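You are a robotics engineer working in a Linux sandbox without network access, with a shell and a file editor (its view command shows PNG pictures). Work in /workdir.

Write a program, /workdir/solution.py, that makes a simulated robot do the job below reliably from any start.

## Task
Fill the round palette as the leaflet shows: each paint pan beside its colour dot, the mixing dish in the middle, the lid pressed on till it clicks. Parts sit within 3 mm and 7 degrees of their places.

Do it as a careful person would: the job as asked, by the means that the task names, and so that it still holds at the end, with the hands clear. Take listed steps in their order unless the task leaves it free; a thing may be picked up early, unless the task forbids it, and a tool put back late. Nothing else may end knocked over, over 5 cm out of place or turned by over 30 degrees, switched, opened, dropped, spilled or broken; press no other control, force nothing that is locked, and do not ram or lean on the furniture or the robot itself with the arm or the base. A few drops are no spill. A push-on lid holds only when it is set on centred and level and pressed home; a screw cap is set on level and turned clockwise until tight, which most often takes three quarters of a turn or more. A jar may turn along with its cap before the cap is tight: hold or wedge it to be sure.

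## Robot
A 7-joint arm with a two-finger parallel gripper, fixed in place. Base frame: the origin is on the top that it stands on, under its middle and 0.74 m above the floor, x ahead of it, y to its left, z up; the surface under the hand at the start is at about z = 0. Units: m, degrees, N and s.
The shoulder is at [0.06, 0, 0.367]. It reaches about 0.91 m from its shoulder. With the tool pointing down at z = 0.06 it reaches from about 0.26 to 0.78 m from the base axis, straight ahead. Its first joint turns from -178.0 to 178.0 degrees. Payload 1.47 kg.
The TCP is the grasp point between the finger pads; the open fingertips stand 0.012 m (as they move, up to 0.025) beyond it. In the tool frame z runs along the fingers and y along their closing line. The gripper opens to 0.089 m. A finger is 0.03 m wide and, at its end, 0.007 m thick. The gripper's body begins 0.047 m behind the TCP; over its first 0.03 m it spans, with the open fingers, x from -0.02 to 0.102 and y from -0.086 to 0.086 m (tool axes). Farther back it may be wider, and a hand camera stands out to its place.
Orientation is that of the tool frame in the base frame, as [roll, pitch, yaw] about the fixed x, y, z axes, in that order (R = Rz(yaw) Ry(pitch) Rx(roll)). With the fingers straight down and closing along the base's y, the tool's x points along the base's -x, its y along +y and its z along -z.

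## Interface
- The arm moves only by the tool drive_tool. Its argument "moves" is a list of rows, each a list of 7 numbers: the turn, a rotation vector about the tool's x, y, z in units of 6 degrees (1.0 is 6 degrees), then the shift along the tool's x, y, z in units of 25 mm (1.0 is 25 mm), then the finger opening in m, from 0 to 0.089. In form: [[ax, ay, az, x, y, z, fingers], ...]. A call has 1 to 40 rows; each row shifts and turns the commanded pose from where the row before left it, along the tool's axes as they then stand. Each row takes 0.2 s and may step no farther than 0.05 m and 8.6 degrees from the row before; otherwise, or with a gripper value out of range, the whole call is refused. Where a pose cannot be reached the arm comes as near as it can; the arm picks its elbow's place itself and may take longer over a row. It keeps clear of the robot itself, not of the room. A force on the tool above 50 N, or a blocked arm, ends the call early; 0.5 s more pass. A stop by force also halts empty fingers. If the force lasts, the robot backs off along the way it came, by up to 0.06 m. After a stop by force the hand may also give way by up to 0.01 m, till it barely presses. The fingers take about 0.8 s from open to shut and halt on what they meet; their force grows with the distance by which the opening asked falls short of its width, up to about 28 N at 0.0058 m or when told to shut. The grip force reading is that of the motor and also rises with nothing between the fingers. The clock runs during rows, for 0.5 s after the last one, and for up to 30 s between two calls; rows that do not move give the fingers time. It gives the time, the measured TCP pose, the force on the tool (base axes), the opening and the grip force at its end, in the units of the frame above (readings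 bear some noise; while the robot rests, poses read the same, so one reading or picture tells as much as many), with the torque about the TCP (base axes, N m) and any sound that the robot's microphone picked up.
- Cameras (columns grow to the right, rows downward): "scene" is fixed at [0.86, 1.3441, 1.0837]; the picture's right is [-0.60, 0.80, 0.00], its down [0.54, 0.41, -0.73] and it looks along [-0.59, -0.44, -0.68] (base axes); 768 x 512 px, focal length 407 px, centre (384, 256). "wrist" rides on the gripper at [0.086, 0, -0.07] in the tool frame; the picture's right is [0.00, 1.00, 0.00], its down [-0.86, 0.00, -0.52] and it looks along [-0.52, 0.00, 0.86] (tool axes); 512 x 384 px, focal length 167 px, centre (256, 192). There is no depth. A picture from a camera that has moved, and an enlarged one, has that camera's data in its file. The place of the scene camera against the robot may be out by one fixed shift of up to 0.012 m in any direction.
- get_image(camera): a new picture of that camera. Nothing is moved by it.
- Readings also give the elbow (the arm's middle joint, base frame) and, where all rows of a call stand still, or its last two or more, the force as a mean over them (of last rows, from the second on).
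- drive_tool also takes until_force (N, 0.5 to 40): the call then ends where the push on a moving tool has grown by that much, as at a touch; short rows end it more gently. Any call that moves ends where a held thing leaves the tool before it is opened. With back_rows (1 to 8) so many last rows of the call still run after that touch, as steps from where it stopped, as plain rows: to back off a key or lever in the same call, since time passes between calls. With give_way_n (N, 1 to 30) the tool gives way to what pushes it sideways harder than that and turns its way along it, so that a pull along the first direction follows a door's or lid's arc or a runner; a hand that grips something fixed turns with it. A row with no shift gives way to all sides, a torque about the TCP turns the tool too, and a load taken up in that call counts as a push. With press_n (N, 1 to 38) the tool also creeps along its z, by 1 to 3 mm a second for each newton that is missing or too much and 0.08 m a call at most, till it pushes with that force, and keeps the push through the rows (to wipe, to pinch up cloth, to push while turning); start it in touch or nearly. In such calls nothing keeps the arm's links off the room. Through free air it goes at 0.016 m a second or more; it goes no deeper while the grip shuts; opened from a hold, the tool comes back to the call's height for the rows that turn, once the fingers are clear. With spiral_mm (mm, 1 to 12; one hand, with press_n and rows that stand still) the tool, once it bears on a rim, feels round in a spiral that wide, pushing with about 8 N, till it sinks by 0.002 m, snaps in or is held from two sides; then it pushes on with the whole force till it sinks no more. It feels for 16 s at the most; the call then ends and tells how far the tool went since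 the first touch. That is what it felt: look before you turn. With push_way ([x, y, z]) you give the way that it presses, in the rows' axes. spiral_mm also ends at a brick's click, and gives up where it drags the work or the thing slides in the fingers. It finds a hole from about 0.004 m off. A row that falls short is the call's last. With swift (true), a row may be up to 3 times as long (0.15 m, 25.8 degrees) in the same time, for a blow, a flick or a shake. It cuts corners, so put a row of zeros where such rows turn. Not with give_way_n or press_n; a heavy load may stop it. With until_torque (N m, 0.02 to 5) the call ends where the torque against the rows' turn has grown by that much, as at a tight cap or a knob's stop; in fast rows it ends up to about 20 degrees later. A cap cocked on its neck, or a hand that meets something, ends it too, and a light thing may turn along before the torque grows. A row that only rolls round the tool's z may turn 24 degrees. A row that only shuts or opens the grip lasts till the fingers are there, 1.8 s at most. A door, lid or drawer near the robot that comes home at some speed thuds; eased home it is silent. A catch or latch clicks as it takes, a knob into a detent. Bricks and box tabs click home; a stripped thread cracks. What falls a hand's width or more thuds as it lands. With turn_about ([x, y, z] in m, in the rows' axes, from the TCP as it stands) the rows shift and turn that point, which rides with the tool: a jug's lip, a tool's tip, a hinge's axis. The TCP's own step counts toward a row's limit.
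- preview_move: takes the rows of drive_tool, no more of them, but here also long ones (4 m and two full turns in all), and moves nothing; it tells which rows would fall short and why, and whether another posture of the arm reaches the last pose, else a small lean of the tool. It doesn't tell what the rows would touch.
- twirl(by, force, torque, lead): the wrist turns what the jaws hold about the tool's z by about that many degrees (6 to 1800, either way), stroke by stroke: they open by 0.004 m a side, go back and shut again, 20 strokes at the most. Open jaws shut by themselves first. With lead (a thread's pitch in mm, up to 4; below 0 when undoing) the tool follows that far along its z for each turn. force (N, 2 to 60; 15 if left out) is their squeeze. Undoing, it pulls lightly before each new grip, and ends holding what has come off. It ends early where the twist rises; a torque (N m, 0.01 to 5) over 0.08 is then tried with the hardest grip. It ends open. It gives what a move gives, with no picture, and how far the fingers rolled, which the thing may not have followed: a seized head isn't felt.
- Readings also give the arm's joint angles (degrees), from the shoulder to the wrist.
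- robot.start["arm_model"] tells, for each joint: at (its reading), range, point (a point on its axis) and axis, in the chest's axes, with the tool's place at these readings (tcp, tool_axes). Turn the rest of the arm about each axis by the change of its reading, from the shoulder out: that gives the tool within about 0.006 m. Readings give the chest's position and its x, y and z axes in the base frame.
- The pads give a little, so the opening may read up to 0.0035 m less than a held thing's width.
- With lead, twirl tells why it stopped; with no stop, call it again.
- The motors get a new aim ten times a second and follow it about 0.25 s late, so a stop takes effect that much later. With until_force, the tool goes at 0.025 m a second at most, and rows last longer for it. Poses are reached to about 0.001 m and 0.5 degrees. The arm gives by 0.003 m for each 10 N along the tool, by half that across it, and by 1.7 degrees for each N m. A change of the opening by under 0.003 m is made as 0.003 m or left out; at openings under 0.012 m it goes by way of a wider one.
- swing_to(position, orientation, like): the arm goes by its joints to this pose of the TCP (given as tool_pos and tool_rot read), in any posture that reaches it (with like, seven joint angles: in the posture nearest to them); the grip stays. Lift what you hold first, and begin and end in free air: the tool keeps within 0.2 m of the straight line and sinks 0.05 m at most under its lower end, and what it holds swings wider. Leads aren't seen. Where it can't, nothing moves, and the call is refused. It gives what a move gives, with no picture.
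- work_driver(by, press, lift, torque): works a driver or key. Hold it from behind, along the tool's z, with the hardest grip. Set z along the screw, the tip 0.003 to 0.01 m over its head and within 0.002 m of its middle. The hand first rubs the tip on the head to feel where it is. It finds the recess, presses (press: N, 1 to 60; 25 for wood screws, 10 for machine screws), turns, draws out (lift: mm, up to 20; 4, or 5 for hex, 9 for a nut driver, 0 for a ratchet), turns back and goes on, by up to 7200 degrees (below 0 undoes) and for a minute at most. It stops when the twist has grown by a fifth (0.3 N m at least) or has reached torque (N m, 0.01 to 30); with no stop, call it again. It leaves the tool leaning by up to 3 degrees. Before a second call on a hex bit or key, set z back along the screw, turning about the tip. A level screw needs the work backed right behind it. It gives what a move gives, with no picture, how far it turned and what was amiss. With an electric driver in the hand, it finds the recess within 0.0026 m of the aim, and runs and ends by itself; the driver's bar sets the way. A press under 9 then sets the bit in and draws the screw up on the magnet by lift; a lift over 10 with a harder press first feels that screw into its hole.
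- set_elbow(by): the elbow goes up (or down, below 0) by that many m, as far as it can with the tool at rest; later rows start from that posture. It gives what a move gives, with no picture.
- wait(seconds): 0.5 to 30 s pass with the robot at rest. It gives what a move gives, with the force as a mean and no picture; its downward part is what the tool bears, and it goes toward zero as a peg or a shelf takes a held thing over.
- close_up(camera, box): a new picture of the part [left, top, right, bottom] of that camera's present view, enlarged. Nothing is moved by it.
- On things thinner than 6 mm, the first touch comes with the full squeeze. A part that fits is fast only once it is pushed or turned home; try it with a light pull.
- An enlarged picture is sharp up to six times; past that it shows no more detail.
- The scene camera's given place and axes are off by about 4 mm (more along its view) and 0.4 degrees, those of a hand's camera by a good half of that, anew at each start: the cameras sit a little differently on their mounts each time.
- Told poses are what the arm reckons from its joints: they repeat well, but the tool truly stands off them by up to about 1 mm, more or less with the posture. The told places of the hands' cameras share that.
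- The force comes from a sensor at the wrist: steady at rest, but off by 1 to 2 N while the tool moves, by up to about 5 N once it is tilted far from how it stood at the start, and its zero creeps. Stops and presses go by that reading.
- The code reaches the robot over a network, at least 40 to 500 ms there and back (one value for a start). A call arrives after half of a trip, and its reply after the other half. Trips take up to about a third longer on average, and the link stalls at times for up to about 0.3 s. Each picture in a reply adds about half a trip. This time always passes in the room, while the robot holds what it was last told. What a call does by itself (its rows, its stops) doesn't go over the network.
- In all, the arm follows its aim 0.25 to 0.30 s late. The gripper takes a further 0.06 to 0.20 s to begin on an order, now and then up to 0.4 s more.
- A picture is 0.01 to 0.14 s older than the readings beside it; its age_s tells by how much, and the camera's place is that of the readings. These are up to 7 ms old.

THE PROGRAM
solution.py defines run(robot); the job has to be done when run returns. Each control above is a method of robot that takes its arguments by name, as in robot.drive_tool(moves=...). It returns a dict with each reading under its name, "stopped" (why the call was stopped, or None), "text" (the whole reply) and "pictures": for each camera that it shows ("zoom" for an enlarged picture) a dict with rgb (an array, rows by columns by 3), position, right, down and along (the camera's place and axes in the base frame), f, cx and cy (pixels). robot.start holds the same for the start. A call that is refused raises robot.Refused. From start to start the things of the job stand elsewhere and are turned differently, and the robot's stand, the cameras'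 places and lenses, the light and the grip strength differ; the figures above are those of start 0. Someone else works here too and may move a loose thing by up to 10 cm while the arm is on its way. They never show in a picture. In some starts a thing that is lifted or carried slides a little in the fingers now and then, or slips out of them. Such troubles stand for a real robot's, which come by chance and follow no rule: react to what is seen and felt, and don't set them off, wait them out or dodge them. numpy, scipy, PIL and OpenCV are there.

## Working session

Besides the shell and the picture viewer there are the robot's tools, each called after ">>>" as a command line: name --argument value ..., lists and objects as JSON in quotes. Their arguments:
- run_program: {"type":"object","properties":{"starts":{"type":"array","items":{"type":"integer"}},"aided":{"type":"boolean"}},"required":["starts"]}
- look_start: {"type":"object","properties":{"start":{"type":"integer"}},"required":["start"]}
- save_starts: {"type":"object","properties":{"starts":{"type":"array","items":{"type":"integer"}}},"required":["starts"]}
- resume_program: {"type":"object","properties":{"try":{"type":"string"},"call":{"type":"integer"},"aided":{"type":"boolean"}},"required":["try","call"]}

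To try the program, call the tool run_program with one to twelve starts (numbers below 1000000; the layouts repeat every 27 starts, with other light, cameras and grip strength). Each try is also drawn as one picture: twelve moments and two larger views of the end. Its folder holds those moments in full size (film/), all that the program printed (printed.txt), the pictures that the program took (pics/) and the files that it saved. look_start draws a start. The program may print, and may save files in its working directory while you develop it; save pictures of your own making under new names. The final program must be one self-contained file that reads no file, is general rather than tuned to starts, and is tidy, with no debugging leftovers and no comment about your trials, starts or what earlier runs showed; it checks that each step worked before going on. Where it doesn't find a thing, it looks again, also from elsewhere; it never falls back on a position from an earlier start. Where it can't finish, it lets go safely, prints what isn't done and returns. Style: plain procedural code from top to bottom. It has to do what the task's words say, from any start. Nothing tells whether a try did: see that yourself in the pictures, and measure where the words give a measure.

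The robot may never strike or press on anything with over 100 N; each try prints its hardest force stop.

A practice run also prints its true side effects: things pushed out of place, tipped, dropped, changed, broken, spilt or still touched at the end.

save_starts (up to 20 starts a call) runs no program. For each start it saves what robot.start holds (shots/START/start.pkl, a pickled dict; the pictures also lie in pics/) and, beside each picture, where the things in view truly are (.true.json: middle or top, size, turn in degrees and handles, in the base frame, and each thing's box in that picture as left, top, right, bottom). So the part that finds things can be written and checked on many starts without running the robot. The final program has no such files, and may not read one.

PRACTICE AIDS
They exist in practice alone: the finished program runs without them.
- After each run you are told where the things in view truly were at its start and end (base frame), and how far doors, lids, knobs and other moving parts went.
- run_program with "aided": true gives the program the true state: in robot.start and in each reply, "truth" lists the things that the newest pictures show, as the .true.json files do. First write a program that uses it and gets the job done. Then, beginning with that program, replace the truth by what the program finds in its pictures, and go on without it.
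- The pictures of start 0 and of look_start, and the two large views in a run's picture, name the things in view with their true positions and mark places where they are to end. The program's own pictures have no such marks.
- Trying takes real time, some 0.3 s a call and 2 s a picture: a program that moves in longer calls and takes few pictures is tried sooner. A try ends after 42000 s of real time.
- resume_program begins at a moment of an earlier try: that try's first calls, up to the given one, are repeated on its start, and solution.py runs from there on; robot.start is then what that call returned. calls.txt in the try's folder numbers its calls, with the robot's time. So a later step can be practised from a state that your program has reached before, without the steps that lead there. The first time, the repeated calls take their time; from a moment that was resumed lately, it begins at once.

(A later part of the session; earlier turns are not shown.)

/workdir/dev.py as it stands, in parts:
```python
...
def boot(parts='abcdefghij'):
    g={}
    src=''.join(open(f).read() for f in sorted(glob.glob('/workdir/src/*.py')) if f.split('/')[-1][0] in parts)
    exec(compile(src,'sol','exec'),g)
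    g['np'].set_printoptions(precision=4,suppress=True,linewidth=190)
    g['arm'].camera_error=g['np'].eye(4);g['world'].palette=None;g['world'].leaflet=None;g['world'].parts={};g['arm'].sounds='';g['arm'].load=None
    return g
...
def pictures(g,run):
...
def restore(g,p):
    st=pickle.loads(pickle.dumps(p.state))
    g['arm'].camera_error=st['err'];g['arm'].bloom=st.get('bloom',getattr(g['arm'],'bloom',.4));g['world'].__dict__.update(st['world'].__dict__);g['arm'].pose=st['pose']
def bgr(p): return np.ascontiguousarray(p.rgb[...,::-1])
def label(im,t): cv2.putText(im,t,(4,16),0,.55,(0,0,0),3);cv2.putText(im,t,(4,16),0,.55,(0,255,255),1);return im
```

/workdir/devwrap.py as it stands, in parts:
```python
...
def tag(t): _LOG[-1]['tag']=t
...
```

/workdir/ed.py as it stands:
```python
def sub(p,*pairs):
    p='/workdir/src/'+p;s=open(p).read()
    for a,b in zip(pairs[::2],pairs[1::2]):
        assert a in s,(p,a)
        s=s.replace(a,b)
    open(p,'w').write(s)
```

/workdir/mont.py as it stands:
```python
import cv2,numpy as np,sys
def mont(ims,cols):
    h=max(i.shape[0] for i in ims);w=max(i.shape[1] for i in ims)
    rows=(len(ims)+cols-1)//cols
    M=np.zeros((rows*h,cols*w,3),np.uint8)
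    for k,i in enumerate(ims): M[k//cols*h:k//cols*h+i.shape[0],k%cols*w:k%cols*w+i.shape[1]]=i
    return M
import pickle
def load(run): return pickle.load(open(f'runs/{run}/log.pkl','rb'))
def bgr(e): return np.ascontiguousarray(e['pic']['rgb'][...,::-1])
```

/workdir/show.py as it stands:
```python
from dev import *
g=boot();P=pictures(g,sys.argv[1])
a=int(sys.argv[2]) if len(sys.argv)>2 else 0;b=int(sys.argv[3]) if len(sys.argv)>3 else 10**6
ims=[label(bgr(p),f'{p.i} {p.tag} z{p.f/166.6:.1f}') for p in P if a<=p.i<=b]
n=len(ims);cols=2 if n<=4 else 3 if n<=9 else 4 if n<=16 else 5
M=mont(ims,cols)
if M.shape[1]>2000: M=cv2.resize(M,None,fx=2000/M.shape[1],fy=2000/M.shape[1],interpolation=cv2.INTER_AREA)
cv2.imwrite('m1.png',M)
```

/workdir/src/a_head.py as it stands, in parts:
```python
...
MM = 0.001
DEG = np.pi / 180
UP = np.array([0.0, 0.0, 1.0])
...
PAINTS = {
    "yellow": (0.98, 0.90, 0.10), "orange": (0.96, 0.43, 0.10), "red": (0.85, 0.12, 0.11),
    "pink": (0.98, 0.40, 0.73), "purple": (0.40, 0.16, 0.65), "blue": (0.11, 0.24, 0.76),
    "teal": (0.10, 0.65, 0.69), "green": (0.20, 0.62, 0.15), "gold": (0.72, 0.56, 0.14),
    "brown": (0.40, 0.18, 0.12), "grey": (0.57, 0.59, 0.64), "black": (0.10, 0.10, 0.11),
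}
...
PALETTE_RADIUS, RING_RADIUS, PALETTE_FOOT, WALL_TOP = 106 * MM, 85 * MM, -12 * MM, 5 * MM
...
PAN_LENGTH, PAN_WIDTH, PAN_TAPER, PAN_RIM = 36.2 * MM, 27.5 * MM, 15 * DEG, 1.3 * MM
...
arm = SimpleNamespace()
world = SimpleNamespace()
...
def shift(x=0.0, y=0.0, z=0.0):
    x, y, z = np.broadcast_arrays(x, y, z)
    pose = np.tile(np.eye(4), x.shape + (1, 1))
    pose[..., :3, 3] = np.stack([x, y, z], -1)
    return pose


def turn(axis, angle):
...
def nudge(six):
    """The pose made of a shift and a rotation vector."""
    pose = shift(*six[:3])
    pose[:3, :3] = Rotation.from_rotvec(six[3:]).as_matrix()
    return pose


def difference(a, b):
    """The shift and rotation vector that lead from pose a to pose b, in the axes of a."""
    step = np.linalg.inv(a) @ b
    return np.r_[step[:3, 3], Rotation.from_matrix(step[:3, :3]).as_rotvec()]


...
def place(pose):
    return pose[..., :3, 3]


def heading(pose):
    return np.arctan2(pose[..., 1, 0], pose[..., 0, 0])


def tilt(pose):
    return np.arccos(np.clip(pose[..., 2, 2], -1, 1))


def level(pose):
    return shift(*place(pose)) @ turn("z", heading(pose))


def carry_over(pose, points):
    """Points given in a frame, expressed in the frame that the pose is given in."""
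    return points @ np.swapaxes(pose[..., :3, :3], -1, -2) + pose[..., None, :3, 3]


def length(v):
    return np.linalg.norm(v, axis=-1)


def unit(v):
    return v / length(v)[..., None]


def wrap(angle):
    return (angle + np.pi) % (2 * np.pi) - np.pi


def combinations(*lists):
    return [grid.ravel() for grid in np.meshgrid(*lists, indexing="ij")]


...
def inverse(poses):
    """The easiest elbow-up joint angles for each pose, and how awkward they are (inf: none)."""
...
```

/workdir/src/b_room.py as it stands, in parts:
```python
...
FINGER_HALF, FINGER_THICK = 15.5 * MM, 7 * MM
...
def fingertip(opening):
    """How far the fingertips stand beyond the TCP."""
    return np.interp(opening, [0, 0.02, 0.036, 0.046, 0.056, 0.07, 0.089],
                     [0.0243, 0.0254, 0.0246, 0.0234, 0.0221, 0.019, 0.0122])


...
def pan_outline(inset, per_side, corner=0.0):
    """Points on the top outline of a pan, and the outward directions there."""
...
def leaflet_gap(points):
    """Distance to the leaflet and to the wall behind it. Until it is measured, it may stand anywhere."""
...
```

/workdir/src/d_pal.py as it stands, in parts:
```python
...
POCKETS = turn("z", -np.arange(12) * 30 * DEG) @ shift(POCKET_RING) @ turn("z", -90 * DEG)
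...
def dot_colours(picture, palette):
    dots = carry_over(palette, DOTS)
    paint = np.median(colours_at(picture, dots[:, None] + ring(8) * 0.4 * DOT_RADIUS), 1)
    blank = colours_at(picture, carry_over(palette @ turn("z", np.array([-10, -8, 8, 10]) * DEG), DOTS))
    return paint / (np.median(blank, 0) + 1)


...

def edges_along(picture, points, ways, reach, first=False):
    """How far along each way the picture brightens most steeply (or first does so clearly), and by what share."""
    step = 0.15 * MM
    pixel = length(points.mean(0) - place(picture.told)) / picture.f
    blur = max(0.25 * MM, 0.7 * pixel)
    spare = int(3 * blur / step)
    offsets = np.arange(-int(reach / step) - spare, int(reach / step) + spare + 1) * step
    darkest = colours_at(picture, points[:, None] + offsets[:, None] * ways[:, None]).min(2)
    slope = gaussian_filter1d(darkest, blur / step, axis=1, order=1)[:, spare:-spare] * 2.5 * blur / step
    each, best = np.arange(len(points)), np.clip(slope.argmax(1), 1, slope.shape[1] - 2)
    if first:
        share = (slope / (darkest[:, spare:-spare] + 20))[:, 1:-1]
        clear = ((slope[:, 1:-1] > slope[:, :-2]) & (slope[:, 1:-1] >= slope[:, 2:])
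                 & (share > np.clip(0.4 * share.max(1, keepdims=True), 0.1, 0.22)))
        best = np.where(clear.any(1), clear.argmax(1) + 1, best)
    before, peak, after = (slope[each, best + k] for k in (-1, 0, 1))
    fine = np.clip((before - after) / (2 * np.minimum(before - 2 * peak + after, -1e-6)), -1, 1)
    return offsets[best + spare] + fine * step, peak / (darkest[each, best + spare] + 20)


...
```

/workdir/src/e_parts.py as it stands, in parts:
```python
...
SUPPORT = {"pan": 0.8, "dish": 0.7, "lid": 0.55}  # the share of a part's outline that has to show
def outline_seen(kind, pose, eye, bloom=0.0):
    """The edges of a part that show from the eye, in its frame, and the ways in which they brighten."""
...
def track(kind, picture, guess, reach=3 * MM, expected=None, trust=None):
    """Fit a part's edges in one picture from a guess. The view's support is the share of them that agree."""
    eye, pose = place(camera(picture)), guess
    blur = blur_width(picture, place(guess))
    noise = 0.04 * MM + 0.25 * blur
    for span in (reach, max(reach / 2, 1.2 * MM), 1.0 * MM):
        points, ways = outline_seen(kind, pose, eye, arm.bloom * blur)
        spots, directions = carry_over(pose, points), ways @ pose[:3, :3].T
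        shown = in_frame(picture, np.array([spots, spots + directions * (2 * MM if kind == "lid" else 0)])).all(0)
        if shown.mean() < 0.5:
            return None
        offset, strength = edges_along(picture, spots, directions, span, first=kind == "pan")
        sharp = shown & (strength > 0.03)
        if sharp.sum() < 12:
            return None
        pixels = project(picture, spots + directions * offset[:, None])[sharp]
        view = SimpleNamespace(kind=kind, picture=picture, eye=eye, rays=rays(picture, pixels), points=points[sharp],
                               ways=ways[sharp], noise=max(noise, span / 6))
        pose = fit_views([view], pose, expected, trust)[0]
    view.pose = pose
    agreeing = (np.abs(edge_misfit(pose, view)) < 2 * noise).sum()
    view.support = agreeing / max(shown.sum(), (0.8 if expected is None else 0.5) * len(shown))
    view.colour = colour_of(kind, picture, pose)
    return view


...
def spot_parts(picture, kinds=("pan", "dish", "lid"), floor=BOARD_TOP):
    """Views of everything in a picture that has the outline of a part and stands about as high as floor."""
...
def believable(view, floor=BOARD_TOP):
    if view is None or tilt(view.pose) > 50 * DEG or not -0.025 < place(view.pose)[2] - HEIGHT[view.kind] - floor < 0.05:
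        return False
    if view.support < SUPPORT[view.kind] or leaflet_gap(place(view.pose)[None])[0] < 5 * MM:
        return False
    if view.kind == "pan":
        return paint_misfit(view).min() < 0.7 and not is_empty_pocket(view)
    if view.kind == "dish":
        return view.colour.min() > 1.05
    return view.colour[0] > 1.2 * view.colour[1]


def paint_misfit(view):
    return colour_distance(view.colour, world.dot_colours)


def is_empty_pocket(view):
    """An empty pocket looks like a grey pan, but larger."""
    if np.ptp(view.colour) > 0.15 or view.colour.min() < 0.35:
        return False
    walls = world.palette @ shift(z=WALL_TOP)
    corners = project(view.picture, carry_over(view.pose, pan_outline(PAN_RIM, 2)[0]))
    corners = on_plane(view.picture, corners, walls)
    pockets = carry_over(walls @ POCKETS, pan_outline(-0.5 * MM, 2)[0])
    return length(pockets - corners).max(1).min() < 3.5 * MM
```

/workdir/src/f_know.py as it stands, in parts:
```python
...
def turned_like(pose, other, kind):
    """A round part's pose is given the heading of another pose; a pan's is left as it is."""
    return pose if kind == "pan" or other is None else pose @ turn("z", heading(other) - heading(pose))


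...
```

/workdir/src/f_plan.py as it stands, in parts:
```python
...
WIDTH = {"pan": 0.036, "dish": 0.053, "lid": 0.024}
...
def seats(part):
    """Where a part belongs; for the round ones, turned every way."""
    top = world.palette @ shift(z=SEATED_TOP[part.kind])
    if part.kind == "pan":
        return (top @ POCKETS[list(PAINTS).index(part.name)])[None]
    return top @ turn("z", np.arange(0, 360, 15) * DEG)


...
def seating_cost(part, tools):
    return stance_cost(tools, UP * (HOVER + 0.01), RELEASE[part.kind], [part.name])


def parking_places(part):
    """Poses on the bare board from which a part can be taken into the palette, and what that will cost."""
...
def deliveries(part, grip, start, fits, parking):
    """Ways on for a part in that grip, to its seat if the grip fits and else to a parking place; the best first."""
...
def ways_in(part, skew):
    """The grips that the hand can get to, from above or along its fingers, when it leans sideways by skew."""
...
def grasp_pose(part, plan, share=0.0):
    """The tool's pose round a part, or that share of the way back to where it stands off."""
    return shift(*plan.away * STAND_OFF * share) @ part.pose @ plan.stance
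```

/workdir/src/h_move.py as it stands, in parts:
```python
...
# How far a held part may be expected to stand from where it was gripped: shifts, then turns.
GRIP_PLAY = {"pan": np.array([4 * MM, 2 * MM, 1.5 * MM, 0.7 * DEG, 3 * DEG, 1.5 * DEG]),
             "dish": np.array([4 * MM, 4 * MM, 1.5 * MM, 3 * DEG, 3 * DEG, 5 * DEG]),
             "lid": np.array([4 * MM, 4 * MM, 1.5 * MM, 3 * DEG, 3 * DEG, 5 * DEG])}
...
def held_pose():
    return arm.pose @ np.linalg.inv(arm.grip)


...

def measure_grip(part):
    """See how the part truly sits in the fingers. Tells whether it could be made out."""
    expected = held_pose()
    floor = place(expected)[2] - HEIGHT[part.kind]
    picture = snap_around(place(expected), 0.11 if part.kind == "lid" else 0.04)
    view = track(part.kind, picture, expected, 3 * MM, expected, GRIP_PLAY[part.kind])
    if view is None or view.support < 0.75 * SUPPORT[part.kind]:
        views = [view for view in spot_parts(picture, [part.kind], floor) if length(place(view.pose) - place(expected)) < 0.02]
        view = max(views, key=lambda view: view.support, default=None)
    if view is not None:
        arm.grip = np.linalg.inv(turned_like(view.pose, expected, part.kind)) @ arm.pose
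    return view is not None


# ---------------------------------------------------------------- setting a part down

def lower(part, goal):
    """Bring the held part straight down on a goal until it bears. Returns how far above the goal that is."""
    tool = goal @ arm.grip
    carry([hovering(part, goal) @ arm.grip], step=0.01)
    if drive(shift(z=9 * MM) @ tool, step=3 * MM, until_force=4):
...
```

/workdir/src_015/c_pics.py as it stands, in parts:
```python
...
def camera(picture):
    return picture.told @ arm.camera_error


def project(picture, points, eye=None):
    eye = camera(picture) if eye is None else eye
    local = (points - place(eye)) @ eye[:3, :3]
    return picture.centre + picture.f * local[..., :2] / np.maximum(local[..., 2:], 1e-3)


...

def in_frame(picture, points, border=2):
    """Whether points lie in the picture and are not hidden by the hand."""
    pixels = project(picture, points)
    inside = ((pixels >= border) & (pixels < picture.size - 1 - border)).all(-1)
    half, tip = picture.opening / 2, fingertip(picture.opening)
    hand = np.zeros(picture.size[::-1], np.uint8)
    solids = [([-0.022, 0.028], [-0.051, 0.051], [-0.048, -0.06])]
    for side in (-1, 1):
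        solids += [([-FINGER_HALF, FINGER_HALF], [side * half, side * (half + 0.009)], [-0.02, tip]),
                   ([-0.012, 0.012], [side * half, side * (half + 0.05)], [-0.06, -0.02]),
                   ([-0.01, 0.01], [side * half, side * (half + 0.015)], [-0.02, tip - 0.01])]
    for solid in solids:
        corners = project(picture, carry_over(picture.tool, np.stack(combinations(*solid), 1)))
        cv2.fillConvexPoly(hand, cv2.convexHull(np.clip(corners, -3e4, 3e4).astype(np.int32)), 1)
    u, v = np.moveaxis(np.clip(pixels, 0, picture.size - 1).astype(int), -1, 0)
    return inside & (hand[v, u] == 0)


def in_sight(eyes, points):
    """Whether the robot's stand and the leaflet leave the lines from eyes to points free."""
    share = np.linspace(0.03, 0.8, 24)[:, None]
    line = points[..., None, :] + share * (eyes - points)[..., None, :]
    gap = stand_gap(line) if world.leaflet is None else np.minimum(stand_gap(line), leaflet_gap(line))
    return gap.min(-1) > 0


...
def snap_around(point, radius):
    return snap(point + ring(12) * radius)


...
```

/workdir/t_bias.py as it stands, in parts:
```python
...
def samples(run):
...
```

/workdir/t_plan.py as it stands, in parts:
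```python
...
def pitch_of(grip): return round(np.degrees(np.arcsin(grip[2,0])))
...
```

```bash
cd /workdir && cat > t_none.py <<'E'
from t_plan import *
P=[p for p in pictures(g,sys.argv[1]) if p.i<=int(sys.argv[2])];restore(g,P[-1]);arm.opening=.047
for n,p in world.parts.items():
    if p.pose is not None and not p.seated: print(n,place(p.pose),round(heading(p.pose)/DEG),round(tilt(p.pose)/DEG),end='; ')
p=world.parts[sys.argv[3]];print('\nleaflet',place(world.leaflet.pose),world.leaflet.half_width,world.leaflet.depth,'bare',world.bare.sum())
O=ways_in(p,0.);print(len(O),sorted(round(o.cost,1) for o in O)[:8])
on=seating_cost(p,seats(p)[0]@np.array([o.grip for o in O]));print(np.sort(on)[:8])
pk=parking_places(p);print(place(pk[0][::12]),pk[1].reshape(-1,12).min(1))
o=min(O,key=lambda o:o.cost);print(pitch_of(o.grip),inverse(grasp_pose(p,o)[None])[0]/DEG,list(deliveries(p,o.grip,shift(*o.lift)@p.pose,False,pk))[:1])
E
python3 t_none.py 016_start66 194 teal
```

```text
teal [0.1633 0.4676 0.0267] -158 0; green [ 0.1887 -0.0607  0.026 ] -110 0; gold [0.3125 0.3991 0.0273] -180 0; brown [0.3023 0.542  0.0262] 60 0; grey [0.2122 0.2221 0.0742] -46 26; black [0.3895 0.49   0.0263] 128 0; dish [0.4443 0.5828 0.0311] -175 0; lid [ 0.3896 -0.0999  0.057 ] -46 0; 
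leaflet [0.4707 0.2312 0.    ] 0.214 0.16192485781541605 bare 167
169 [np.float64(0.0), np.float64(0.2), np.float64(0.2), np.float64(0.3), np.float64(0.3), np.float64(0.3), np.float64(0.3), np.float64(0.3)]
[inf inf inf inf inf inf inf inf]
[[0.18  0.4   0.026]
 [0.22  0.46  0.026]
 [0.18  0.52  0.026]
 [0.38  0.06  0.026]] [inf inf inf inf]
25 [[  68.5871   41.9161    1.7577  106.7512   22.2042   50.8897 -149.3333]] []
```

```bash
cd /workdir && cat > t_ghost.py <<'E'
from dev import *
g=boot();globals().update(g)
P=pictures(g,'016_start66');ims=[]
def draw(im,p,v,c):
    for u,w in project(p,carry_over(v.pose,outline_seen(v.kind,v.pose,v.eye)[0])): cv2.circle(im,(int(u),int(w)),1,c,-1)
for a,b in zip(P,P[1:]):
    ga,gb=a.state['world'].parts['grey'].pose,b.state['world'].parts['grey'].pose
    if gb is not None and gb[2,3]>.05 and (ga is None or not np.allclose(ga,gb)):
        restore(g,a);im=bgr(a)
        for v in spot_parts(a):
            draw(im,a,v,(0,0,255));print(a.i,v.kind,place(v.pose),round(tilt(v.pose)/DEG),round(v.support,2),v.colour)
        ims.append(label(im,f'{a.i} {a.tag}'))
for a in P:
    if 312<a.i<321:
        restore(g,a);im=bgr(a);v=track('pan',a,seats(world.parts['grey'])[0])
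        if v: draw(im,a,v,(0,0,255));print(a.i,place(v.pose),round(tilt(v.pose)/DEG),round(v.support,2),v.colour,is_empty_pocket(v),paint_misfit(v).round(2))
        ims.append(label(im,f'{a.i} {a.tag}'))
print(world.dot_colours[10]);cv2.imwrite('m1.png',mont(ims[:6],3))
E
python3 t_ghost.py
```

```text
38 pan [0.2122 0.2221 0.0742] 26 0.81 [0.4282 0.4161 0.4   ]
314 [0.3284 0.2814 0.039 ] 5 1.0 [0.5404 0.5621 0.6143] True [1.11 1.3  1.5  0.64 0.72 1.06 0.79 1.   0.9  0.93 0.08 0.84]
315 [0.3284 0.2812 0.0365] 1 1.0 [0.5498 0.5712 0.6284] True [1.11 1.3  1.51 0.64 0.72 1.06 0.79 1.01 0.91 0.94 0.07 0.85]
316 [0.3283 0.2812 0.0375] 3 1.0 [0.5445 0.5659 0.6199] True [1.11 1.3  1.5  0.64 0.72 1.06 0.79 1.01 0.9  0.93 0.08 0.84]
320 [0.3285 0.2814 0.0404] 8 1.0 [0.5836 0.605  0.6571] True [1.1  1.3  1.51 0.63 0.74 1.08 0.8  1.02 0.9  0.95 0.04 0.88]
[0.6185 0.646  0.7007]
```

View /workdir/m1.png

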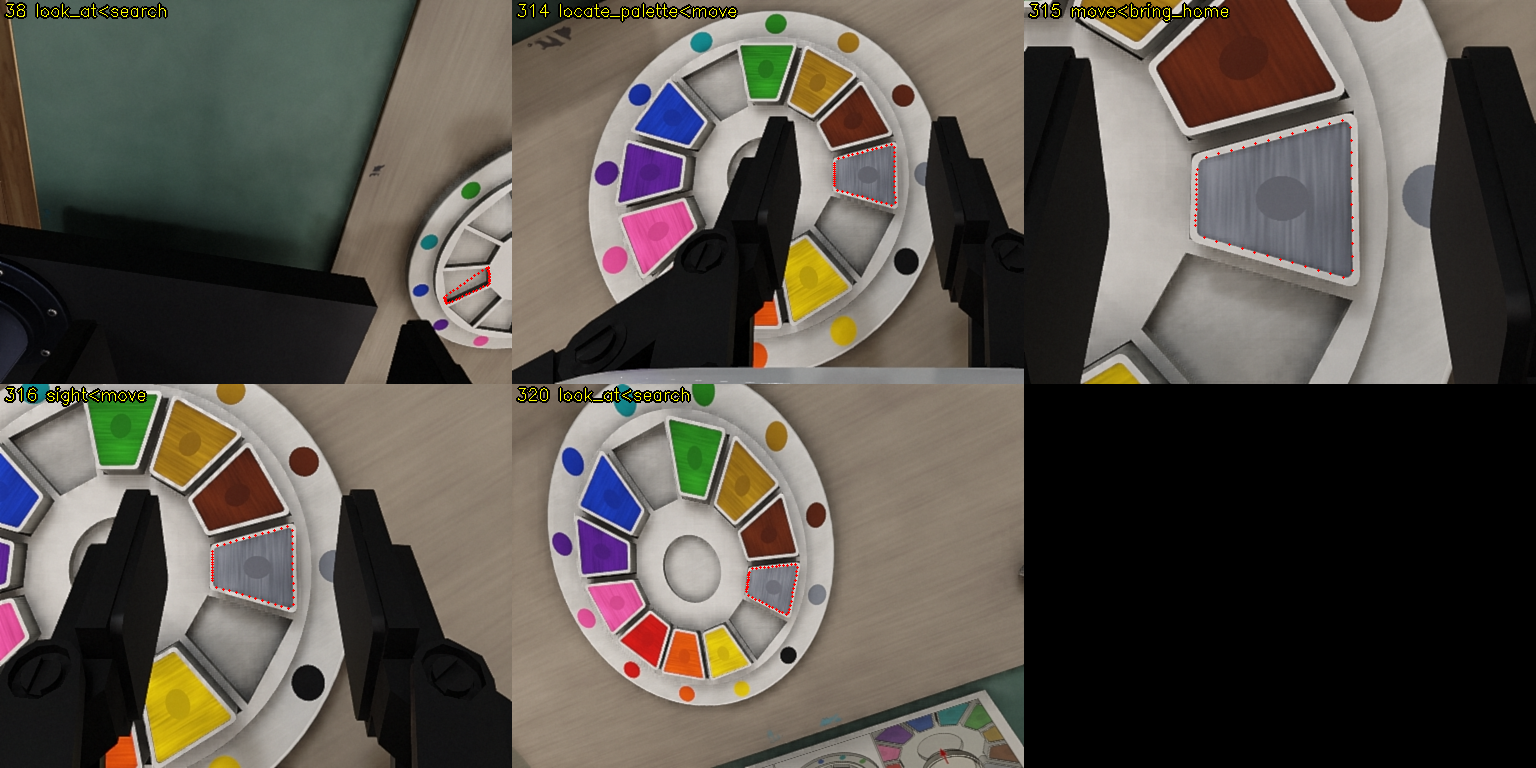

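```bash
cd /workdir && cat > t_col.py <<'E'
from t_bias import *
for run in sys.argv[1:]:
    R={'grey':[],'black':[],'pocket':[]}
    for p,n,pose in samples(run):
        if n in R:
            v=track('pan',p,pose)
            if v and v.support>.8: R[n].append(v.colour)
    for p in pictures(g,run)[::2]:
        restore(g,p)
        if world.palette is None or not hasattr(world,'dot_colours') or world.parts['lid'].seated: continue
        for k,n in enumerate(PAINTS):
            pose=world.palette@shift(z=16*MM)@POCKETS[k]
            if n+' paint pan' in p.T and length(place(pose)-p.T[n+' paint pan']['centre'])<.06: continue
            if world.parts[n].seated or p.state['load']==n or not in_frame(p,carry_over(pose,pan_outline(0,3)[0])).all(): continue
            e=place(p.told);w=world.palette@shift(z=WALL_TOP)@POCKETS[k];pose=shift(*(e-place(w))*.1)@w
            v=track('pan',p,pose)
            if v and v.support>.6 and paint_misfit(v).argmin()>9: R['pocket'].append(v.colour)
    d=world.dot_colours[10];print(run,'dot B/R %.2f'%(d[2]/d[0]),end=' ')
    for n,c in R.items():
        c=np.array(c).reshape(-1,3)
        if len(c): print(f'| {n} {len(c)} B/R',np.percentile(c[:,2]/c[:,0],[0,50,100]).round(2),'G',np.percentile(c[:,1],[0,50,100]).round(2),end=' ')
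    print()
E
(python3 t_col.py 016_start66 016_start56 016_start63 015_start43 > p1.txt 2>&1 & python3 t_col.py 016_start70 016_start74 016_start77 015_start36 > p2.txt 2>&1; wait); cat p1.txt p2.txt; python3 show.py 016_start77 194 214
```

```text
016_start66 dot B/R 1.13 | grey 16 B/R [1.08 1.11 1.14] G [0.54 0.6  0.63] | black 13 B/R [0.99 1.03 1.08] G [0.08 0.1  0.62] | pocket 104 B/R [0.94 0.98 1.02] G [0.52 0.69 0.81] 
016_start56 dot B/R 1.13 | grey 14 B/R [1.03 1.14 1.17] G [0.53 0.58 0.8 ] | black 10 B/R [1.01 1.07 1.1 ] G [0.09 0.1  0.62] | pocket 89 B/R [0.95 0.99 1.01] G [0.59 0.7  0.78] 
016_start63 dot B/R 1.16 | grey 12 B/R [1.13 1.15 1.18] G [0.51 0.59 0.65] | black 8 B/R [1.07 1.09 1.12] G [0.09 0.1  0.29] | pocket 88 B/R [0.97 1.   1.02] G [0.61 0.72 0.83] 
015_start43 dot B/R 1.12 | grey 21 B/R [1.08 1.11 1.16] G [0.52 0.63 0.71] | black 12 B/R [0.94 0.98 1.03] G [0.1  0.11 0.13] | pocket 199 B/R [0.93 0.98 1.04] G [0.5  0.74 0.84] 
016_start70 dot B/R 1.15 | grey 13 B/R [1.11 1.14 1.17] G [0.55 0.61 0.62] | black 13 B/R [1.05 1.1  1.13] G [0.09 0.11 0.28] | pocket 101 B/R [0.93 1.   1.04] G [0.55 0.73 0.84] 
016_start74 dot B/R 1.16 | grey 11 B/R [1.13 1.15 1.21] G [0.55 0.6  0.63] | black 11 B/R [1.09 1.13 1.22] G [0.09 0.11 0.27] | pocket 99 B/R [0.99 1.02 1.05] G [0.64 0.74 0.82] 
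016_start77 dot B/R 1.12 | grey 14 B/R [1.08 1.11 1.18] G [0.55 0.65 0.71] | black 12 B/R [0.97 1.04 1.08] G [0.08 0.12 0.37] | pocket 98 B/R [0.92 0.98 1.01] G [0.63 0.74 0.87] 
015_start36 dot B/R 1.16 | grey 12 B/R [1.13 1.16 1.2 ] G [0.46 0.57 0.64] | black 14 B/R [1.09 1.13 1.21] G [0.09 0.12 0.27] | pocket 119 B/R [0.97 1.01 1.58] G [0.56 0.73 0.88] 
```

View /workdir/m1.png

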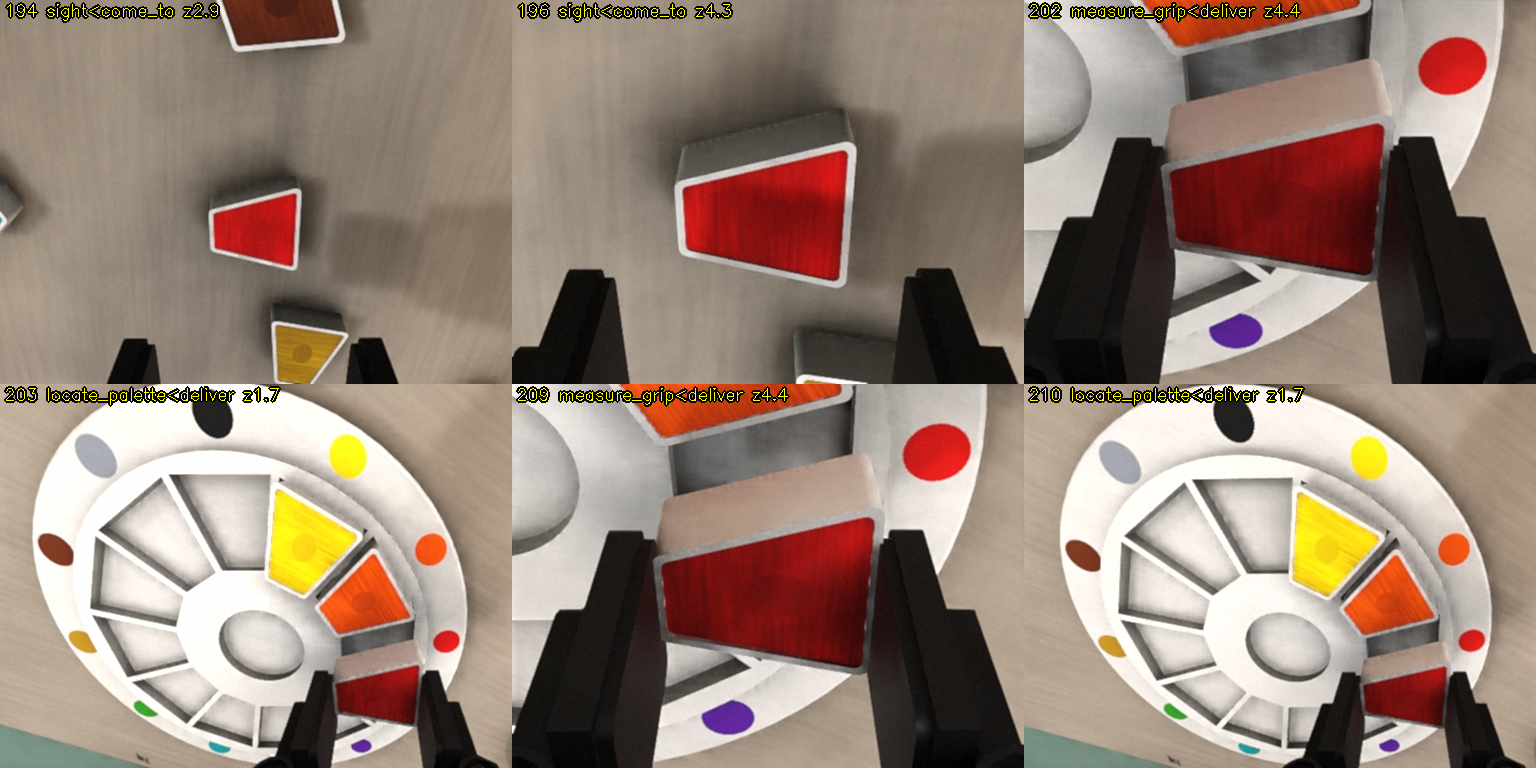

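```bash
cd /workdir && cat > t_hand.py <<'E'
from dev import *
g=boot();globals().update(g)
def held(run):
    for p in pictures(g,run):
        if p.tag.startswith('measure_grip') and p.state['load'] in PAINTS:
            restore(g,p);t=p.T.get(p.state['load']+' paint pan')
            yield p,arm.pose@np.linalg.inv(p.state['grip']),t
if __name__=='__main__':
  ims=[]
  for p,ex,t in held(sys.argv[1]):
    if str(p.i) not in sys.argv[2:]: continue
    v=track('pan',p,ex,3*MM,ex,GRIP_PLAY['pan']);im=cv2.resize((255*(bgr(p)/255.)**.6).astype(np.uint8),None,fx=2,fy=2,interpolation=cv2.INTER_CUBIC)
    true=shift(*(np.array(t['centre'])+UP*.008))@turn('z',t['yaw']*DEG)
    for u,w in project(p,v.eye+v.rays): cv2.circle(im,(int(2*u+.5),int(2*w+.5)),2,(0,255,0),-1)
    for u,w in project(p,carry_over(v.pose,pan_outline(PAN_RIM,40)[0])): cv2.circle(im,(int(2*u+.5),int(2*w+.5)),0,(255,255,0),-1)
    print(arm.bloom,v.support,place(v.pose)-place(true),place(ex)-place(true),t);ims.append(im[50:700,200:900])
  cv2.imwrite('m1.png',np.hstack(ims))
E
python3 t_hand.py 016_start77 202 209
```

```text
0.5012949286543467 0.9583333333333334 [ 0.0013 -0.0004  0.0042] [-0.0004 -0.0004  0.0043] {'name': 'red paint pan', 'centre': [0.357, -0.105, 0.054], 'size': [0.037, 0.036, 0.017], 'yaw': 165.0, 'tilt': 1, 'foot_top_z': [0.045, 0.063]}
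0.5012949286543467 0.8888888888888888 [ 0.0006 -0.002   0.0033] [ 0.0003 -0.0006  0.0041] {'name': 'red paint pan', 'centre': [0.357, -0.106, 0.055], 'size': [0.037, 0.036, 0.017], 'yaw': 164.0, 'tilt': 1, 'foot_top_z': [0.046, 0.064]}
```

View /workdir/m1.png

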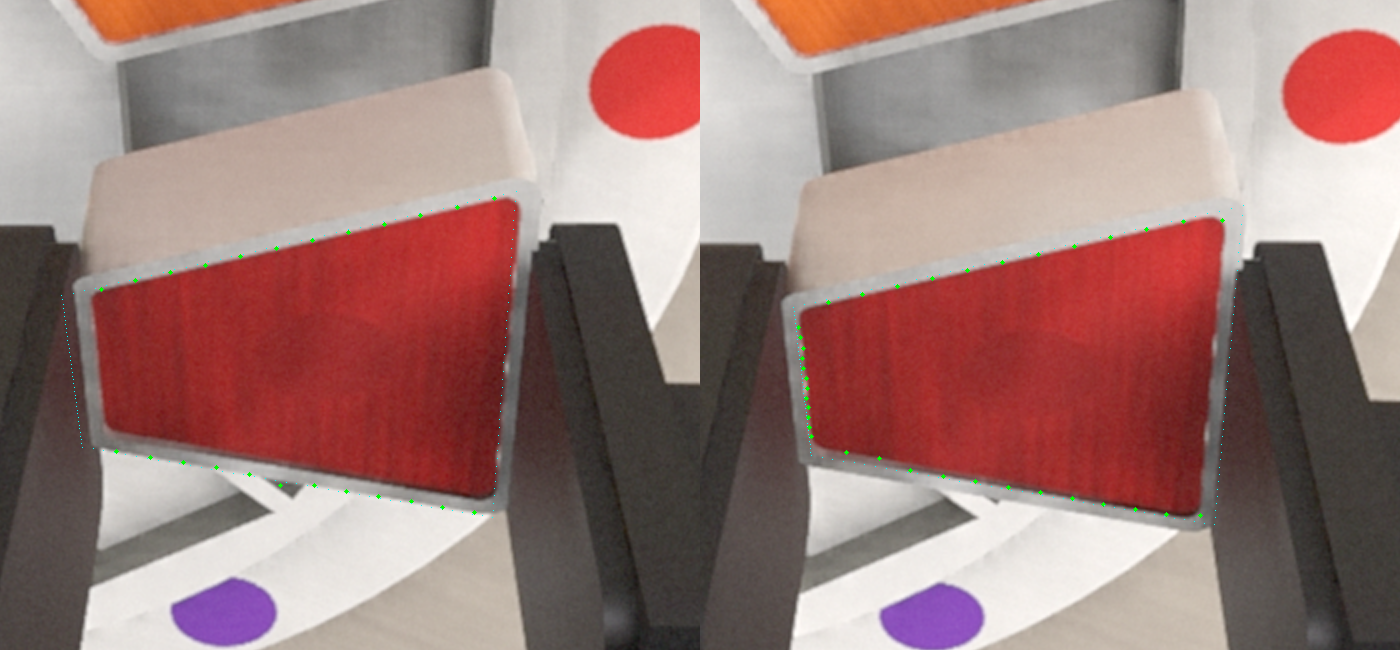

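```bash
cd /workdir && cat > t_hand2.py <<'E'
from t_hand import *
E=[]
for run in sys.argv[1:]:
  for p,ex,t in held(run):
    arm.grip=p.state['grip'];g['snap_around']=lambda *a:p
    ok=measure_grip(world.parts[p.state['load']]);pose=held_pose()
    e=(place(pose@shift(z=-.0085))-t['centre'])/MM;e=e@level(pose)[:3,:3]
    E.append([*e,tilt(pose)/DEG-t['tilt'],wrap(heading(pose)-t['yaw']*DEG)/DEG])
    if not ok or abs(e).max()>2.2 or abs(E[-1][3])>2.5: print(run,p.i,p.state['load'],ok,np.round(E[-1],1))
E=np.array(E);print(len(E),'mean',E.mean(0).round(2),'sd',E.std(0).round(2))
E
python3 t_hand2.py 016_start{56,63,66,70,74,77}
python3 - <<'E'
from ed import sub
s=open('/workdir/src/c_pics.py').read()
a=s.index('def in_frame(');b=s.index('def in_sight(')
s=s[:a]+'''def in_frame(picture, points):
    """Whether points lie in the picture and are not hidden by the hand."""
    pixels = project(picture, points)
    shown = ((pixels >= 2) & (pixels < picture.size - 3)).all(-1)
    half, tip = picture.opening / 2, fingertip(picture.opening)
    boxes = [([-0.022, 0.028], [-0.051, 0.051], [-0.048, -0.06])]
    for side in (-1, 1):
        boxes += [([-FINGER_HALF, FINGER_HALF], [side * half, side * (half + 0.009)], [-0.02, tip]),
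                  ([-0.012, 0.012], [side * half, side * (half + 0.05)], [-0.06, -0.02]),
                  ([-0.01, 0.01], [side * half, side * (half + 0.015)], [-0.02, tip - 0.01])]
    eye = place(np.linalg.inv(picture.tool) @ camera(picture))
    lines = (points - place(camera(picture))) @ picture.tool[:3, :3] + 1e-12
    for box in boxes:
        a, b = ((corner - eye) / lines for corner in np.transpose(box))
        enters, leaves = np.minimum(a, b).max(-1), np.maximum(a, b).min(-1)
        shown &= (enters > leaves) | (enters > 0.95)
    return shown


'''+s[b:]
open('/workdir/src/c_pics.py','w').write(s)
s=open('/workdir/src/e_parts.py').read()
s=s[:s.index('def is_empty_pocket')]+'''def is_plain_shade(view):
    """An empty pocket or a shadow can look like a grey pan, but lacks the grey paint's bluish cast."""
    grey = world.dot_colours[list(PAINTS).index("grey")]
    neutral = np.ptp(view.colour) < 0.25 * view.colour.max()
    return neutral and view.colour[1] > 0.25 and view.colour[2] / view.colour[0] < 0.93 * grey[2] / grey[0]
'''
s=s.replace('not is_empty_pocket(view)','not is_plain_shade(view)')
open('/workdir/src/e_parts.py','w').write(s)
sub('e_parts.py','''    if view.support < SUPPORT[view.kind] or leaflet_gap(place(view.pose)[None])[0] < 5 * MM:
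''','''    edge_on = unit(view.eye - place(view.pose)) @ view.pose[:3, 2] < 0.4
    if view.support < SUPPORT[view.kind] or edge_on or leaflet_gap(place(view.pose)[None])[0] < 5 * MM:
''')
sub('h_move.py','expected, 3 * MM, expected, GRIP_PLAY','expected, (5 if part.kind == "pan" else 3) * MM, expected, GRIP_PLAY')
E
python3 t_hand2.py 016_start{56,63,66,70,74,77}
```

```text
016_start77 202 red True [-1.4  0.1  3.7 -0.8  0.8]
016_start77 209 red True [-1.2  1.8  2.8 -0.4  0.7]
75 mean [-0.12 -0.01 -0.12  0.29  0.13] sd [0.8  0.59 0.94 0.45 0.25]
75 mean [-0.08 -0.   -0.26  0.31  0.11] sd [0.84 0.57 0.73 0.44 0.22]
```

```bash
cd /workdir && cat > t_hand3.py <<'E'
from t_hand import *
E=[];rng=np.random.default_rng(0);bad=0
for run in sys.argv[1:]:
  for p,ex,t in held(run):
    g['snap_around']=lambda *a:p;arm.grip=p.state['grip'];measure_grip(world.parts[p.state['load']]);ref=held_pose();G=arm.grip
    for k in range(2):
        d=rng.uniform(-1,1,6)*[6*MM,.5*MM,7*MM,0,14*DEG,0];arm.grip=nudge(d)@G
        ok=measure_grip(world.parts[p.state['load']]);e=difference(ref,held_pose());e=np.r_[e[:3]/MM,e[3:]/DEG]
        E.append(e)
        if not ok or abs(e[:2]).max()>.9 or abs(e[2:]).max()>2: bad+=1;print(run,p.i,p.state['load'],ok,e.round(1),np.r_[d[:3]/MM,d[3:]/DEG].round(0))
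print(len(E),bad,np.median(np.abs(E),0))
E
(python3 t_hand3.py 016_start{56,63,66} 015_start43 > p1.txt 2>&1 & python3 t_hand3.py 016_start{70,74,77} 015_start47 > p2.txt 2>&1; wait); tail -n 15 p1.txt p2.txt
```

```text
==> p1.txt <==
016_start56 168 purple True [10.   0.  -0.4  0.4 -8.  -0.6] [-5.  0.  4. -0. 11. -0.]
016_start63 190 blue True [ 1.7  0.   0.6 -0.7  9.5  1.4] [ -4.  -0.  -6.   0. -12.  -0.]
016_start63 269 green True [  0.8   0.   -0.9   0.1 -13.7  -1.5] [-4.  0.  4. -0.  9.  0.]
016_start63 350 grey True [-8.   0.  -0.8 -0.1  6.3  0.6] [ 5. -0.  5.  0. -6.  0.]
016_start66 57 yellow False [-5.  -0.1  6.3 -0.  -1.9  0. ] [ 5.  0. -6.  0.  2.  0.]
016_start66 77 orange True [  1.1  -0.   -0.1   0.  -10.5  -1.3] [-4.  0.  1. -0. 11. -0.]
016_start66 242 green False [ -1.6   0.1   6.2   0.  -12.5  -0. ] [ 0. -0. -6. -0. 12. -0.]
016_start66 262 gold True [-2.5 -0.2 -0.3  1.6 -8.4  0.5] [ 4.  0. -2. -0.  9.  0.]
016_start66 307 grey True [-0.1 -0.  -1.   0.2 -5.1 -0.1] [-4.  0.  6.  0. 13.  0.]
015_start43 74 yellow True [ 0.1  0.1  0.1 -2.6  0.5  0.6] [ 5. -0. -5.  0. 11. -0.]
015_start43 234 blue True [  1.4   0.   -0.5  -0.4 -13.9  -1.9] [-2. -0.  2. -0. 10. -0.]
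015_start43 410 blue False [-6.3  0.4 -2.9  0.  10.4 -0. ] [  6.  -0.   4.  -0. -10.  -0.]
015_start43 583 grey False [ 0.1  0.2 -3.3 -0.   5.   0. ] [-0. -0.  3.  0. -5. -0.]
015_start43 583 grey False [-5.2 -0.4  4.1 -0.  11.5  0. ] [  6.   0.  -3.   0. -11.   0.]
134 14 [0.1313 0.0073 0.3819 0.1043 0.2926 0.0342]

==> p2.txt <==
016_start74 82 orange True [ 0.1 -0.  -0.5  0.1  2.4  0. ] [-0.  0.  4. -0. -6.  0.]
016_start74 229 green True [  1.1   0.2  -1.6   0.4 -18.5  -2. ] [-4.  0.  4. -0.  9.  0.]
016_start74 249 gold True [ -3.    0.1  -0.7   0.1 -14.6  -1.7] [ 6.  0. -0. -0. 11. -0.]
016_start74 312 grey False [-4.1  0.1 -6.7  0.  -0.1 -0. ] [ 4. -0.  7.  0.  0.  0.]
016_start74 312 grey False [-5.5  0.  -4.6  0.   5.8 -0. ] [ 5. -0.  5.  0. -6.  0.]
016_start77 131 yellow False [-5.  -0.1  6.3  0.  -1.9  0. ] [ 5.  0. -6.  0.  2.  0.]
016_start77 202 red True [-1.   0.1 -0.3 -0.8  7.4  1. ] [ 5. -0.  0. -0. -9.  0.]
016_start77 352 green True [ 2.6  0.  -0.1 -0.3 10.5  1.5] [-5. -0. -2.  0. -7.  0.]
016_start77 412 grey True [ 0.5  0.2 -1.7 -0.6 -3.  -0.2] [-3.  0.  3. -0. 13.  0.]
015_start47 52 yellow False [ -6.    0.1   3.6  -0.  -11.1  -0. ] [ 5. -0. -5.  0. 11. -0.]
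015_start47 276 green True [ 8.8  0.  -1.1  0.1 -5.5 -0.2] [-5. -0.  6. -0. 11. -0.]
015_start47 296 green False [ 6.1 -0.2 -1.9  0.  -5.2 -0. ] [-6.  0.  2.  0.  5.  0.]
015_start47 370 grey False [ 0.4  0.   3.9  0.  10.7  0. ] [  0.  -0.  -4.   0. -11.  -0.]
015_start47 370 grey False [-2.9  0.  -5.7 -0.  -8.1  0. ] [ 4. -0.  5.  0.  8. -0.]
112 16 [0.1453 0.0092 0.3668 0.1273 0.2928 0.0296]
```

```bash
cd /workdir && python3 - <<'E'
from ed import sub
s=open('/workdir/src/h_move.py').read()
a=s.index('def measure_grip(');b=s.index('# ---------------------------------------------------------------- setting a part down')
s=s[:a]+'''def measure_grip(part):
    """See how the part truly sits in the fingers, where it may have slid. Tells whether it could be made out."""
    expected = held_pose()
    picture = snap_around(place(expected), 0.11 if part.kind == "lid" else 0.04)
    pads = arm.pose @ shift(z=fingertip(WIDTH[part.kind]) - 5 * MM)
    views = []
    for sunk, swung in zip(*combinations([0, 4 * MM, -3 * MM], np.array([0, 3, -3, 6, -6, 10, -10]) * DEG)):
        guess = shift(z=-sunk) @ pads @ turn("y", swung) @ np.linalg.inv(pads) @ expected
        view = track(part.kind, picture, guess, 4 * MM, expected, GRIP_PLAY[part.kind])
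        if view is not None and view.support > 0.8 * SUPPORT[part.kind]:
            views.append(view)
            if view.support > 0.95:
                break
    if views:
        best = max(views, key=lambda view: view.support)
        arm.grip = np.linalg.inv(turned_like(best.pose, expected, part.kind)) @ arm.pose
    return bool(views)


'''+s[b:]
s=s.replace('1.5 * MM, 0.7 * DEG, 3 * DEG, 1.5 * DEG','2 * MM, 0.7 * DEG, 4 * DEG, 1 * DEG').replace('1.5 * MM, 3 * DEG, 3 * DEG, 5 * DEG','2 * MM, 4 * DEG, 4 * DEG, 5 * DEG')
open('/workdir/src/h_move.py','w').write(s)
sub('e_parts.py','(0.8 if expected is None else 0.5) * len(shown))','(0.6 if kind == "lid" and expected is not None else 0.8) * len(shown))')
E
(python3 t_hand3.py 016_start{56,63,66} 015_start43 > p1.txt 2>&1 & python3 t_hand3.py 016_start{70,74,77} 015_start47 > p2.txt 2>&1; wait); tail -n 15 p1.txt p2.txt; cat t_grip.py
```

```text
==> p1.txt <==
016_start63 168 purple True [-1.4 -0.1  0.1  1.1 -8.7  0.5] [ 6.  0. -3. -0.  5. -0.]
016_start63 190 blue True [ 3.3  0.   0.1  0.2 17.1  1.9] [ -4.  -0.  -6.   0. -12.  -0.]
016_start63 289 gold True [-4.7 -0.  -0.6  0.  -8.8 -0.3] [ 6.  0. -0. -0. 11. -0.]
016_start66 57 yellow True [-0.5  0.   0.6 -0.3  8.1  0. ] [ 5.  0. -6.  0.  2.  0.]
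016_start66 307 grey True [-0.1 -0.  -0.6  0.1 -3.4 -0.1] [-4.  0.  6.  0. 13.  0.]
015_start43 74 yellow True [ -3.5   0.    0.6   0.9 -16.2   0.4] [ 5. -0. -5.  0. 11. -0.]
015_start43 293 blue False [  6.1   0.2  -4.9  -0.  -11.1   0. ] [-5. -0.  6. -0. 11. -0.]
015_start43 410 blue True [-0.9  0.1 -0.7  0.4 14.4  1.4] [  6.  -0.   4.  -0. -10.  -0.]
015_start43 430 blue False [-5.9  0.5  5.6  0.  -4.6 -0. ] [ 5. -0. -6. -0.  5. -0.]
015_start43 583 grey False [-5.2 -0.4  4.1 -0.  11.5  0. ] [  6.   0.  -3.   0. -11.   0.]
134 10 [0.0908 0.0053 0.2378 0.081  0.1623 0.0241]

==> p2.txt <==
016_start70 243 green True [ -5.    0.    0.1   0.1 -18.6  -2. ] [ 5.  0. -7.  0. 13.  0.]
016_start74 123 pink True [-0.1 -0.   0.3  0.3 -2.4  0.1] [ 4. -0. -5.  0.  6. -0.]
016_start74 150 purple True [ 4.   0.   0.1  0.  15.2  1.9] [ -4.  -0.  -6.   0. -12.  -0.]
016_start74 249 gold True [ -1.5   0.   -0.3   0.8 -10.7   0.3] [ 6.  0. -0. -0. 11. -0.]
016_start74 312 grey False [-5.5  0.  -4.6  0.   5.8  0. ] [ 5. -0.  5.  0. -6.  0.]
016_start77 131 yellow True [-0.2  0.   0.7  0.   9.5  0.3] [ 5.  0. -6.  0.  2.  0.]
016_start77 373 gold True [-5.2  0.  -0.3  0.2 -1.1 -0.2] [ 6.  0.  4.  0.  4. -0.]
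016_start77 412 grey True [ 0.3  0.1 -1.2 -0.5 -2.1 -0.2] [-3.  0.  3. -0. 13.  0.]
015_start47 52 yellow True [ -2.6   0.    0.6   1.4 -17.6   1.5] [ 5. -0. -5.  0. 11. -0.]
015_start47 131 purple True [ 0.4 -0.   0.4 -0.1 -7.2 -0.5] [-6. -0. -4.  0. 11.  0.]
015_start47 276 green False [  6.1   0.2  -4.9   0.  -11.1  -0. ] [-5. -0.  6. -0. 11. -0.]
112 11 [0.0893 0.0069 0.2371 0.1076 0.169  0.0221]
from dev import *
g=boot();globals().update(g)
def draw(im,p,kind,pose,col):
    for u in project(p,carry_over(pose,outline_seen(kind,pose,place(camera(p)))[0])): cv2.circle(im,(int(round(u[0])),int(round(u[1]))),1,col,-1)
if __name__=='__main__':
  ims=[]
  for run in sys.argv[1:]:
    for p in pictures(g,run):
        st=p.state
        if st['load'] not in('dish','lid'): continue
        restore(g,p);im=bgr(p)
        if p.tag.startswith('measure_grip'):
            kind=st['load'];expected=st['pose']@np.linalg.inv(st['grip']);floor=place(expected)[2]-HEIGHT[kind]
            v=track(kind,p,expected,3*MM,expected,np.array([4*MM,4*MM,2*MM,3*DEG,3*DEG,5*DEG]))
            print(run,p.i,kind,None if v is None else (round(v.support,2),v.colour,believable(v,floor)))
            if v is not None: draw(im,p,kind,v.pose,(0,255,0))
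        else:
            n,px=find_dots(p,world.palette);print(run,p.i,'dots',n)
            for u in px: cv2.circle(im,(int(round(u[0])),int(round(u[1]))),2,(0,0,0),-1)
        ims.append(label(im,f'{p.i} {p.tag[:12]}'))
  cv2.imwrite('m1.png',mont(ims[:12],4))
```

```bash
cd /workdir && python3 - <<'E'
from ed import sub
sub('d_pal.py','''def edges_along(picture, points, ways, reach, first=False):
    """How far along each way the picture brightens most steeply (or first does so clearly), and by what share."""''',
'''def edges_along(picture, points, ways, reach, first=False):
    """How far along each way the picture brightens most steeply (or first does so clearly), and by what share."""''',
'''    offsets = np.arange(-int(reach / step) - spare, int(reach / step) + spare + 1) * step
''','''    back = max(reach, 4 * MM) if first else reach
    offsets = np.arange(-int(back / step) - spare, int(reach / step) + spare + 1) * step
''')
sub('h_move.py','guess, 4 * MM, expected','guess, (7 if part.kind == "pan" else 3) * MM, expected')
E
(python3 t_hand3.py 016_start{56,63,66} 015_start43 > p1.txt 2>&1 & python3 t_hand3.py 016_start{70,74,77} 015_start47 > p2.txt 2>&1; wait); tail -n 15 p1.txt p2.txt; python3 t_hand2.py 016_start{56,63,66,70,74,77}
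cat > t_sup.py <<'E'
from t_bias import *
for run in sys.argv[1:]:
    R=[];rng=np.random.default_rng(0)
    for p,n,pose in list(samples(run))[::2]:
        if n in('dish','lid') or world.parts['lid'].seated: continue
        v=track('pan',p,pose@nudge(rng.normal(size=6)*[MM,MM,MM,2*DEG,2*DEG,2*DEG]))
        d=length(place(p.told)-place(pose))
        R.append([d,0,0,0,n=='grey'] if v is None else [d,v.support,(place(v.pose)[2]-pose[2,3])/MM,tilt(v.pose)/DEG,n=='grey'])
    R=np.array(R);ok=R[:,1]>=.8;near=R[:,0]<.25
    print(run,len(R),'miss near %.2f far %.2f grey %.2f'%(1-ok[near].mean(),1-ok[~near].mean(),1-ok[R[:,4]>0].mean()),'near |z| 50/95',np.percentile(abs(R[ok&near,2]),[50,95]).round(1),'tilt',np.percentile(R[ok&near,3],[50,95]).round(1))
E
python3 t_sup.py 016_start{63,70,74,77}; sed -i 's/back = max(reach, 4 \* MM) if first/back = max(reach, 0 * MM) if first/' src/d_pal.py; python3 t_sup.py 016_start{63,70,74,77}; sed -i 's/back = max(reach, 0 \* MM) if first/back = max(reach, 4 * MM) if first/' src/d_pal.py
```

```text
==> p1.txt <==
016_start66 307 grey True [-0.1 -0.  -0.6  0.1 -3.5 -0.1] [-4.  0.  6.  0. 13.  0.]
134 1 [0.0799 0.0058 0.24   0.0884 0.1377 0.0283]

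==> p2.txt <==
016_start77 412 grey True [ 0.3  0.1 -1.2 -0.5 -2.1 -0.2] [-3.  0.  3. -0. 13.  0.]
112 1 [0.0863 0.0063 0.2262 0.1074 0.1425 0.0235]
75 mean [-0.09 -0.   -0.32  0.34  0.11] sd [0.86 0.57 0.73 0.45 0.22]Traceback (most recent call last):
  File "/workdir/t_sup.py", line 9, in <module>
    R=np.array(R);ok=R[:,1]>=.8;near=R[:,0]<.25
                     ~^^^^^
IndexError: too many indices for array: array is 1-dimensional, but 2 were indexed
Traceback (most recent call last):
  File "/workdir/t_sup.py", line 9, in <module>
    R=np.array(R);ok=R[:,1]>=.8;near=R[:,0]<.25
                     ~^^^^^
IndexError: too many indices for array: array is 1-dimensional, but 2 were indexed
```

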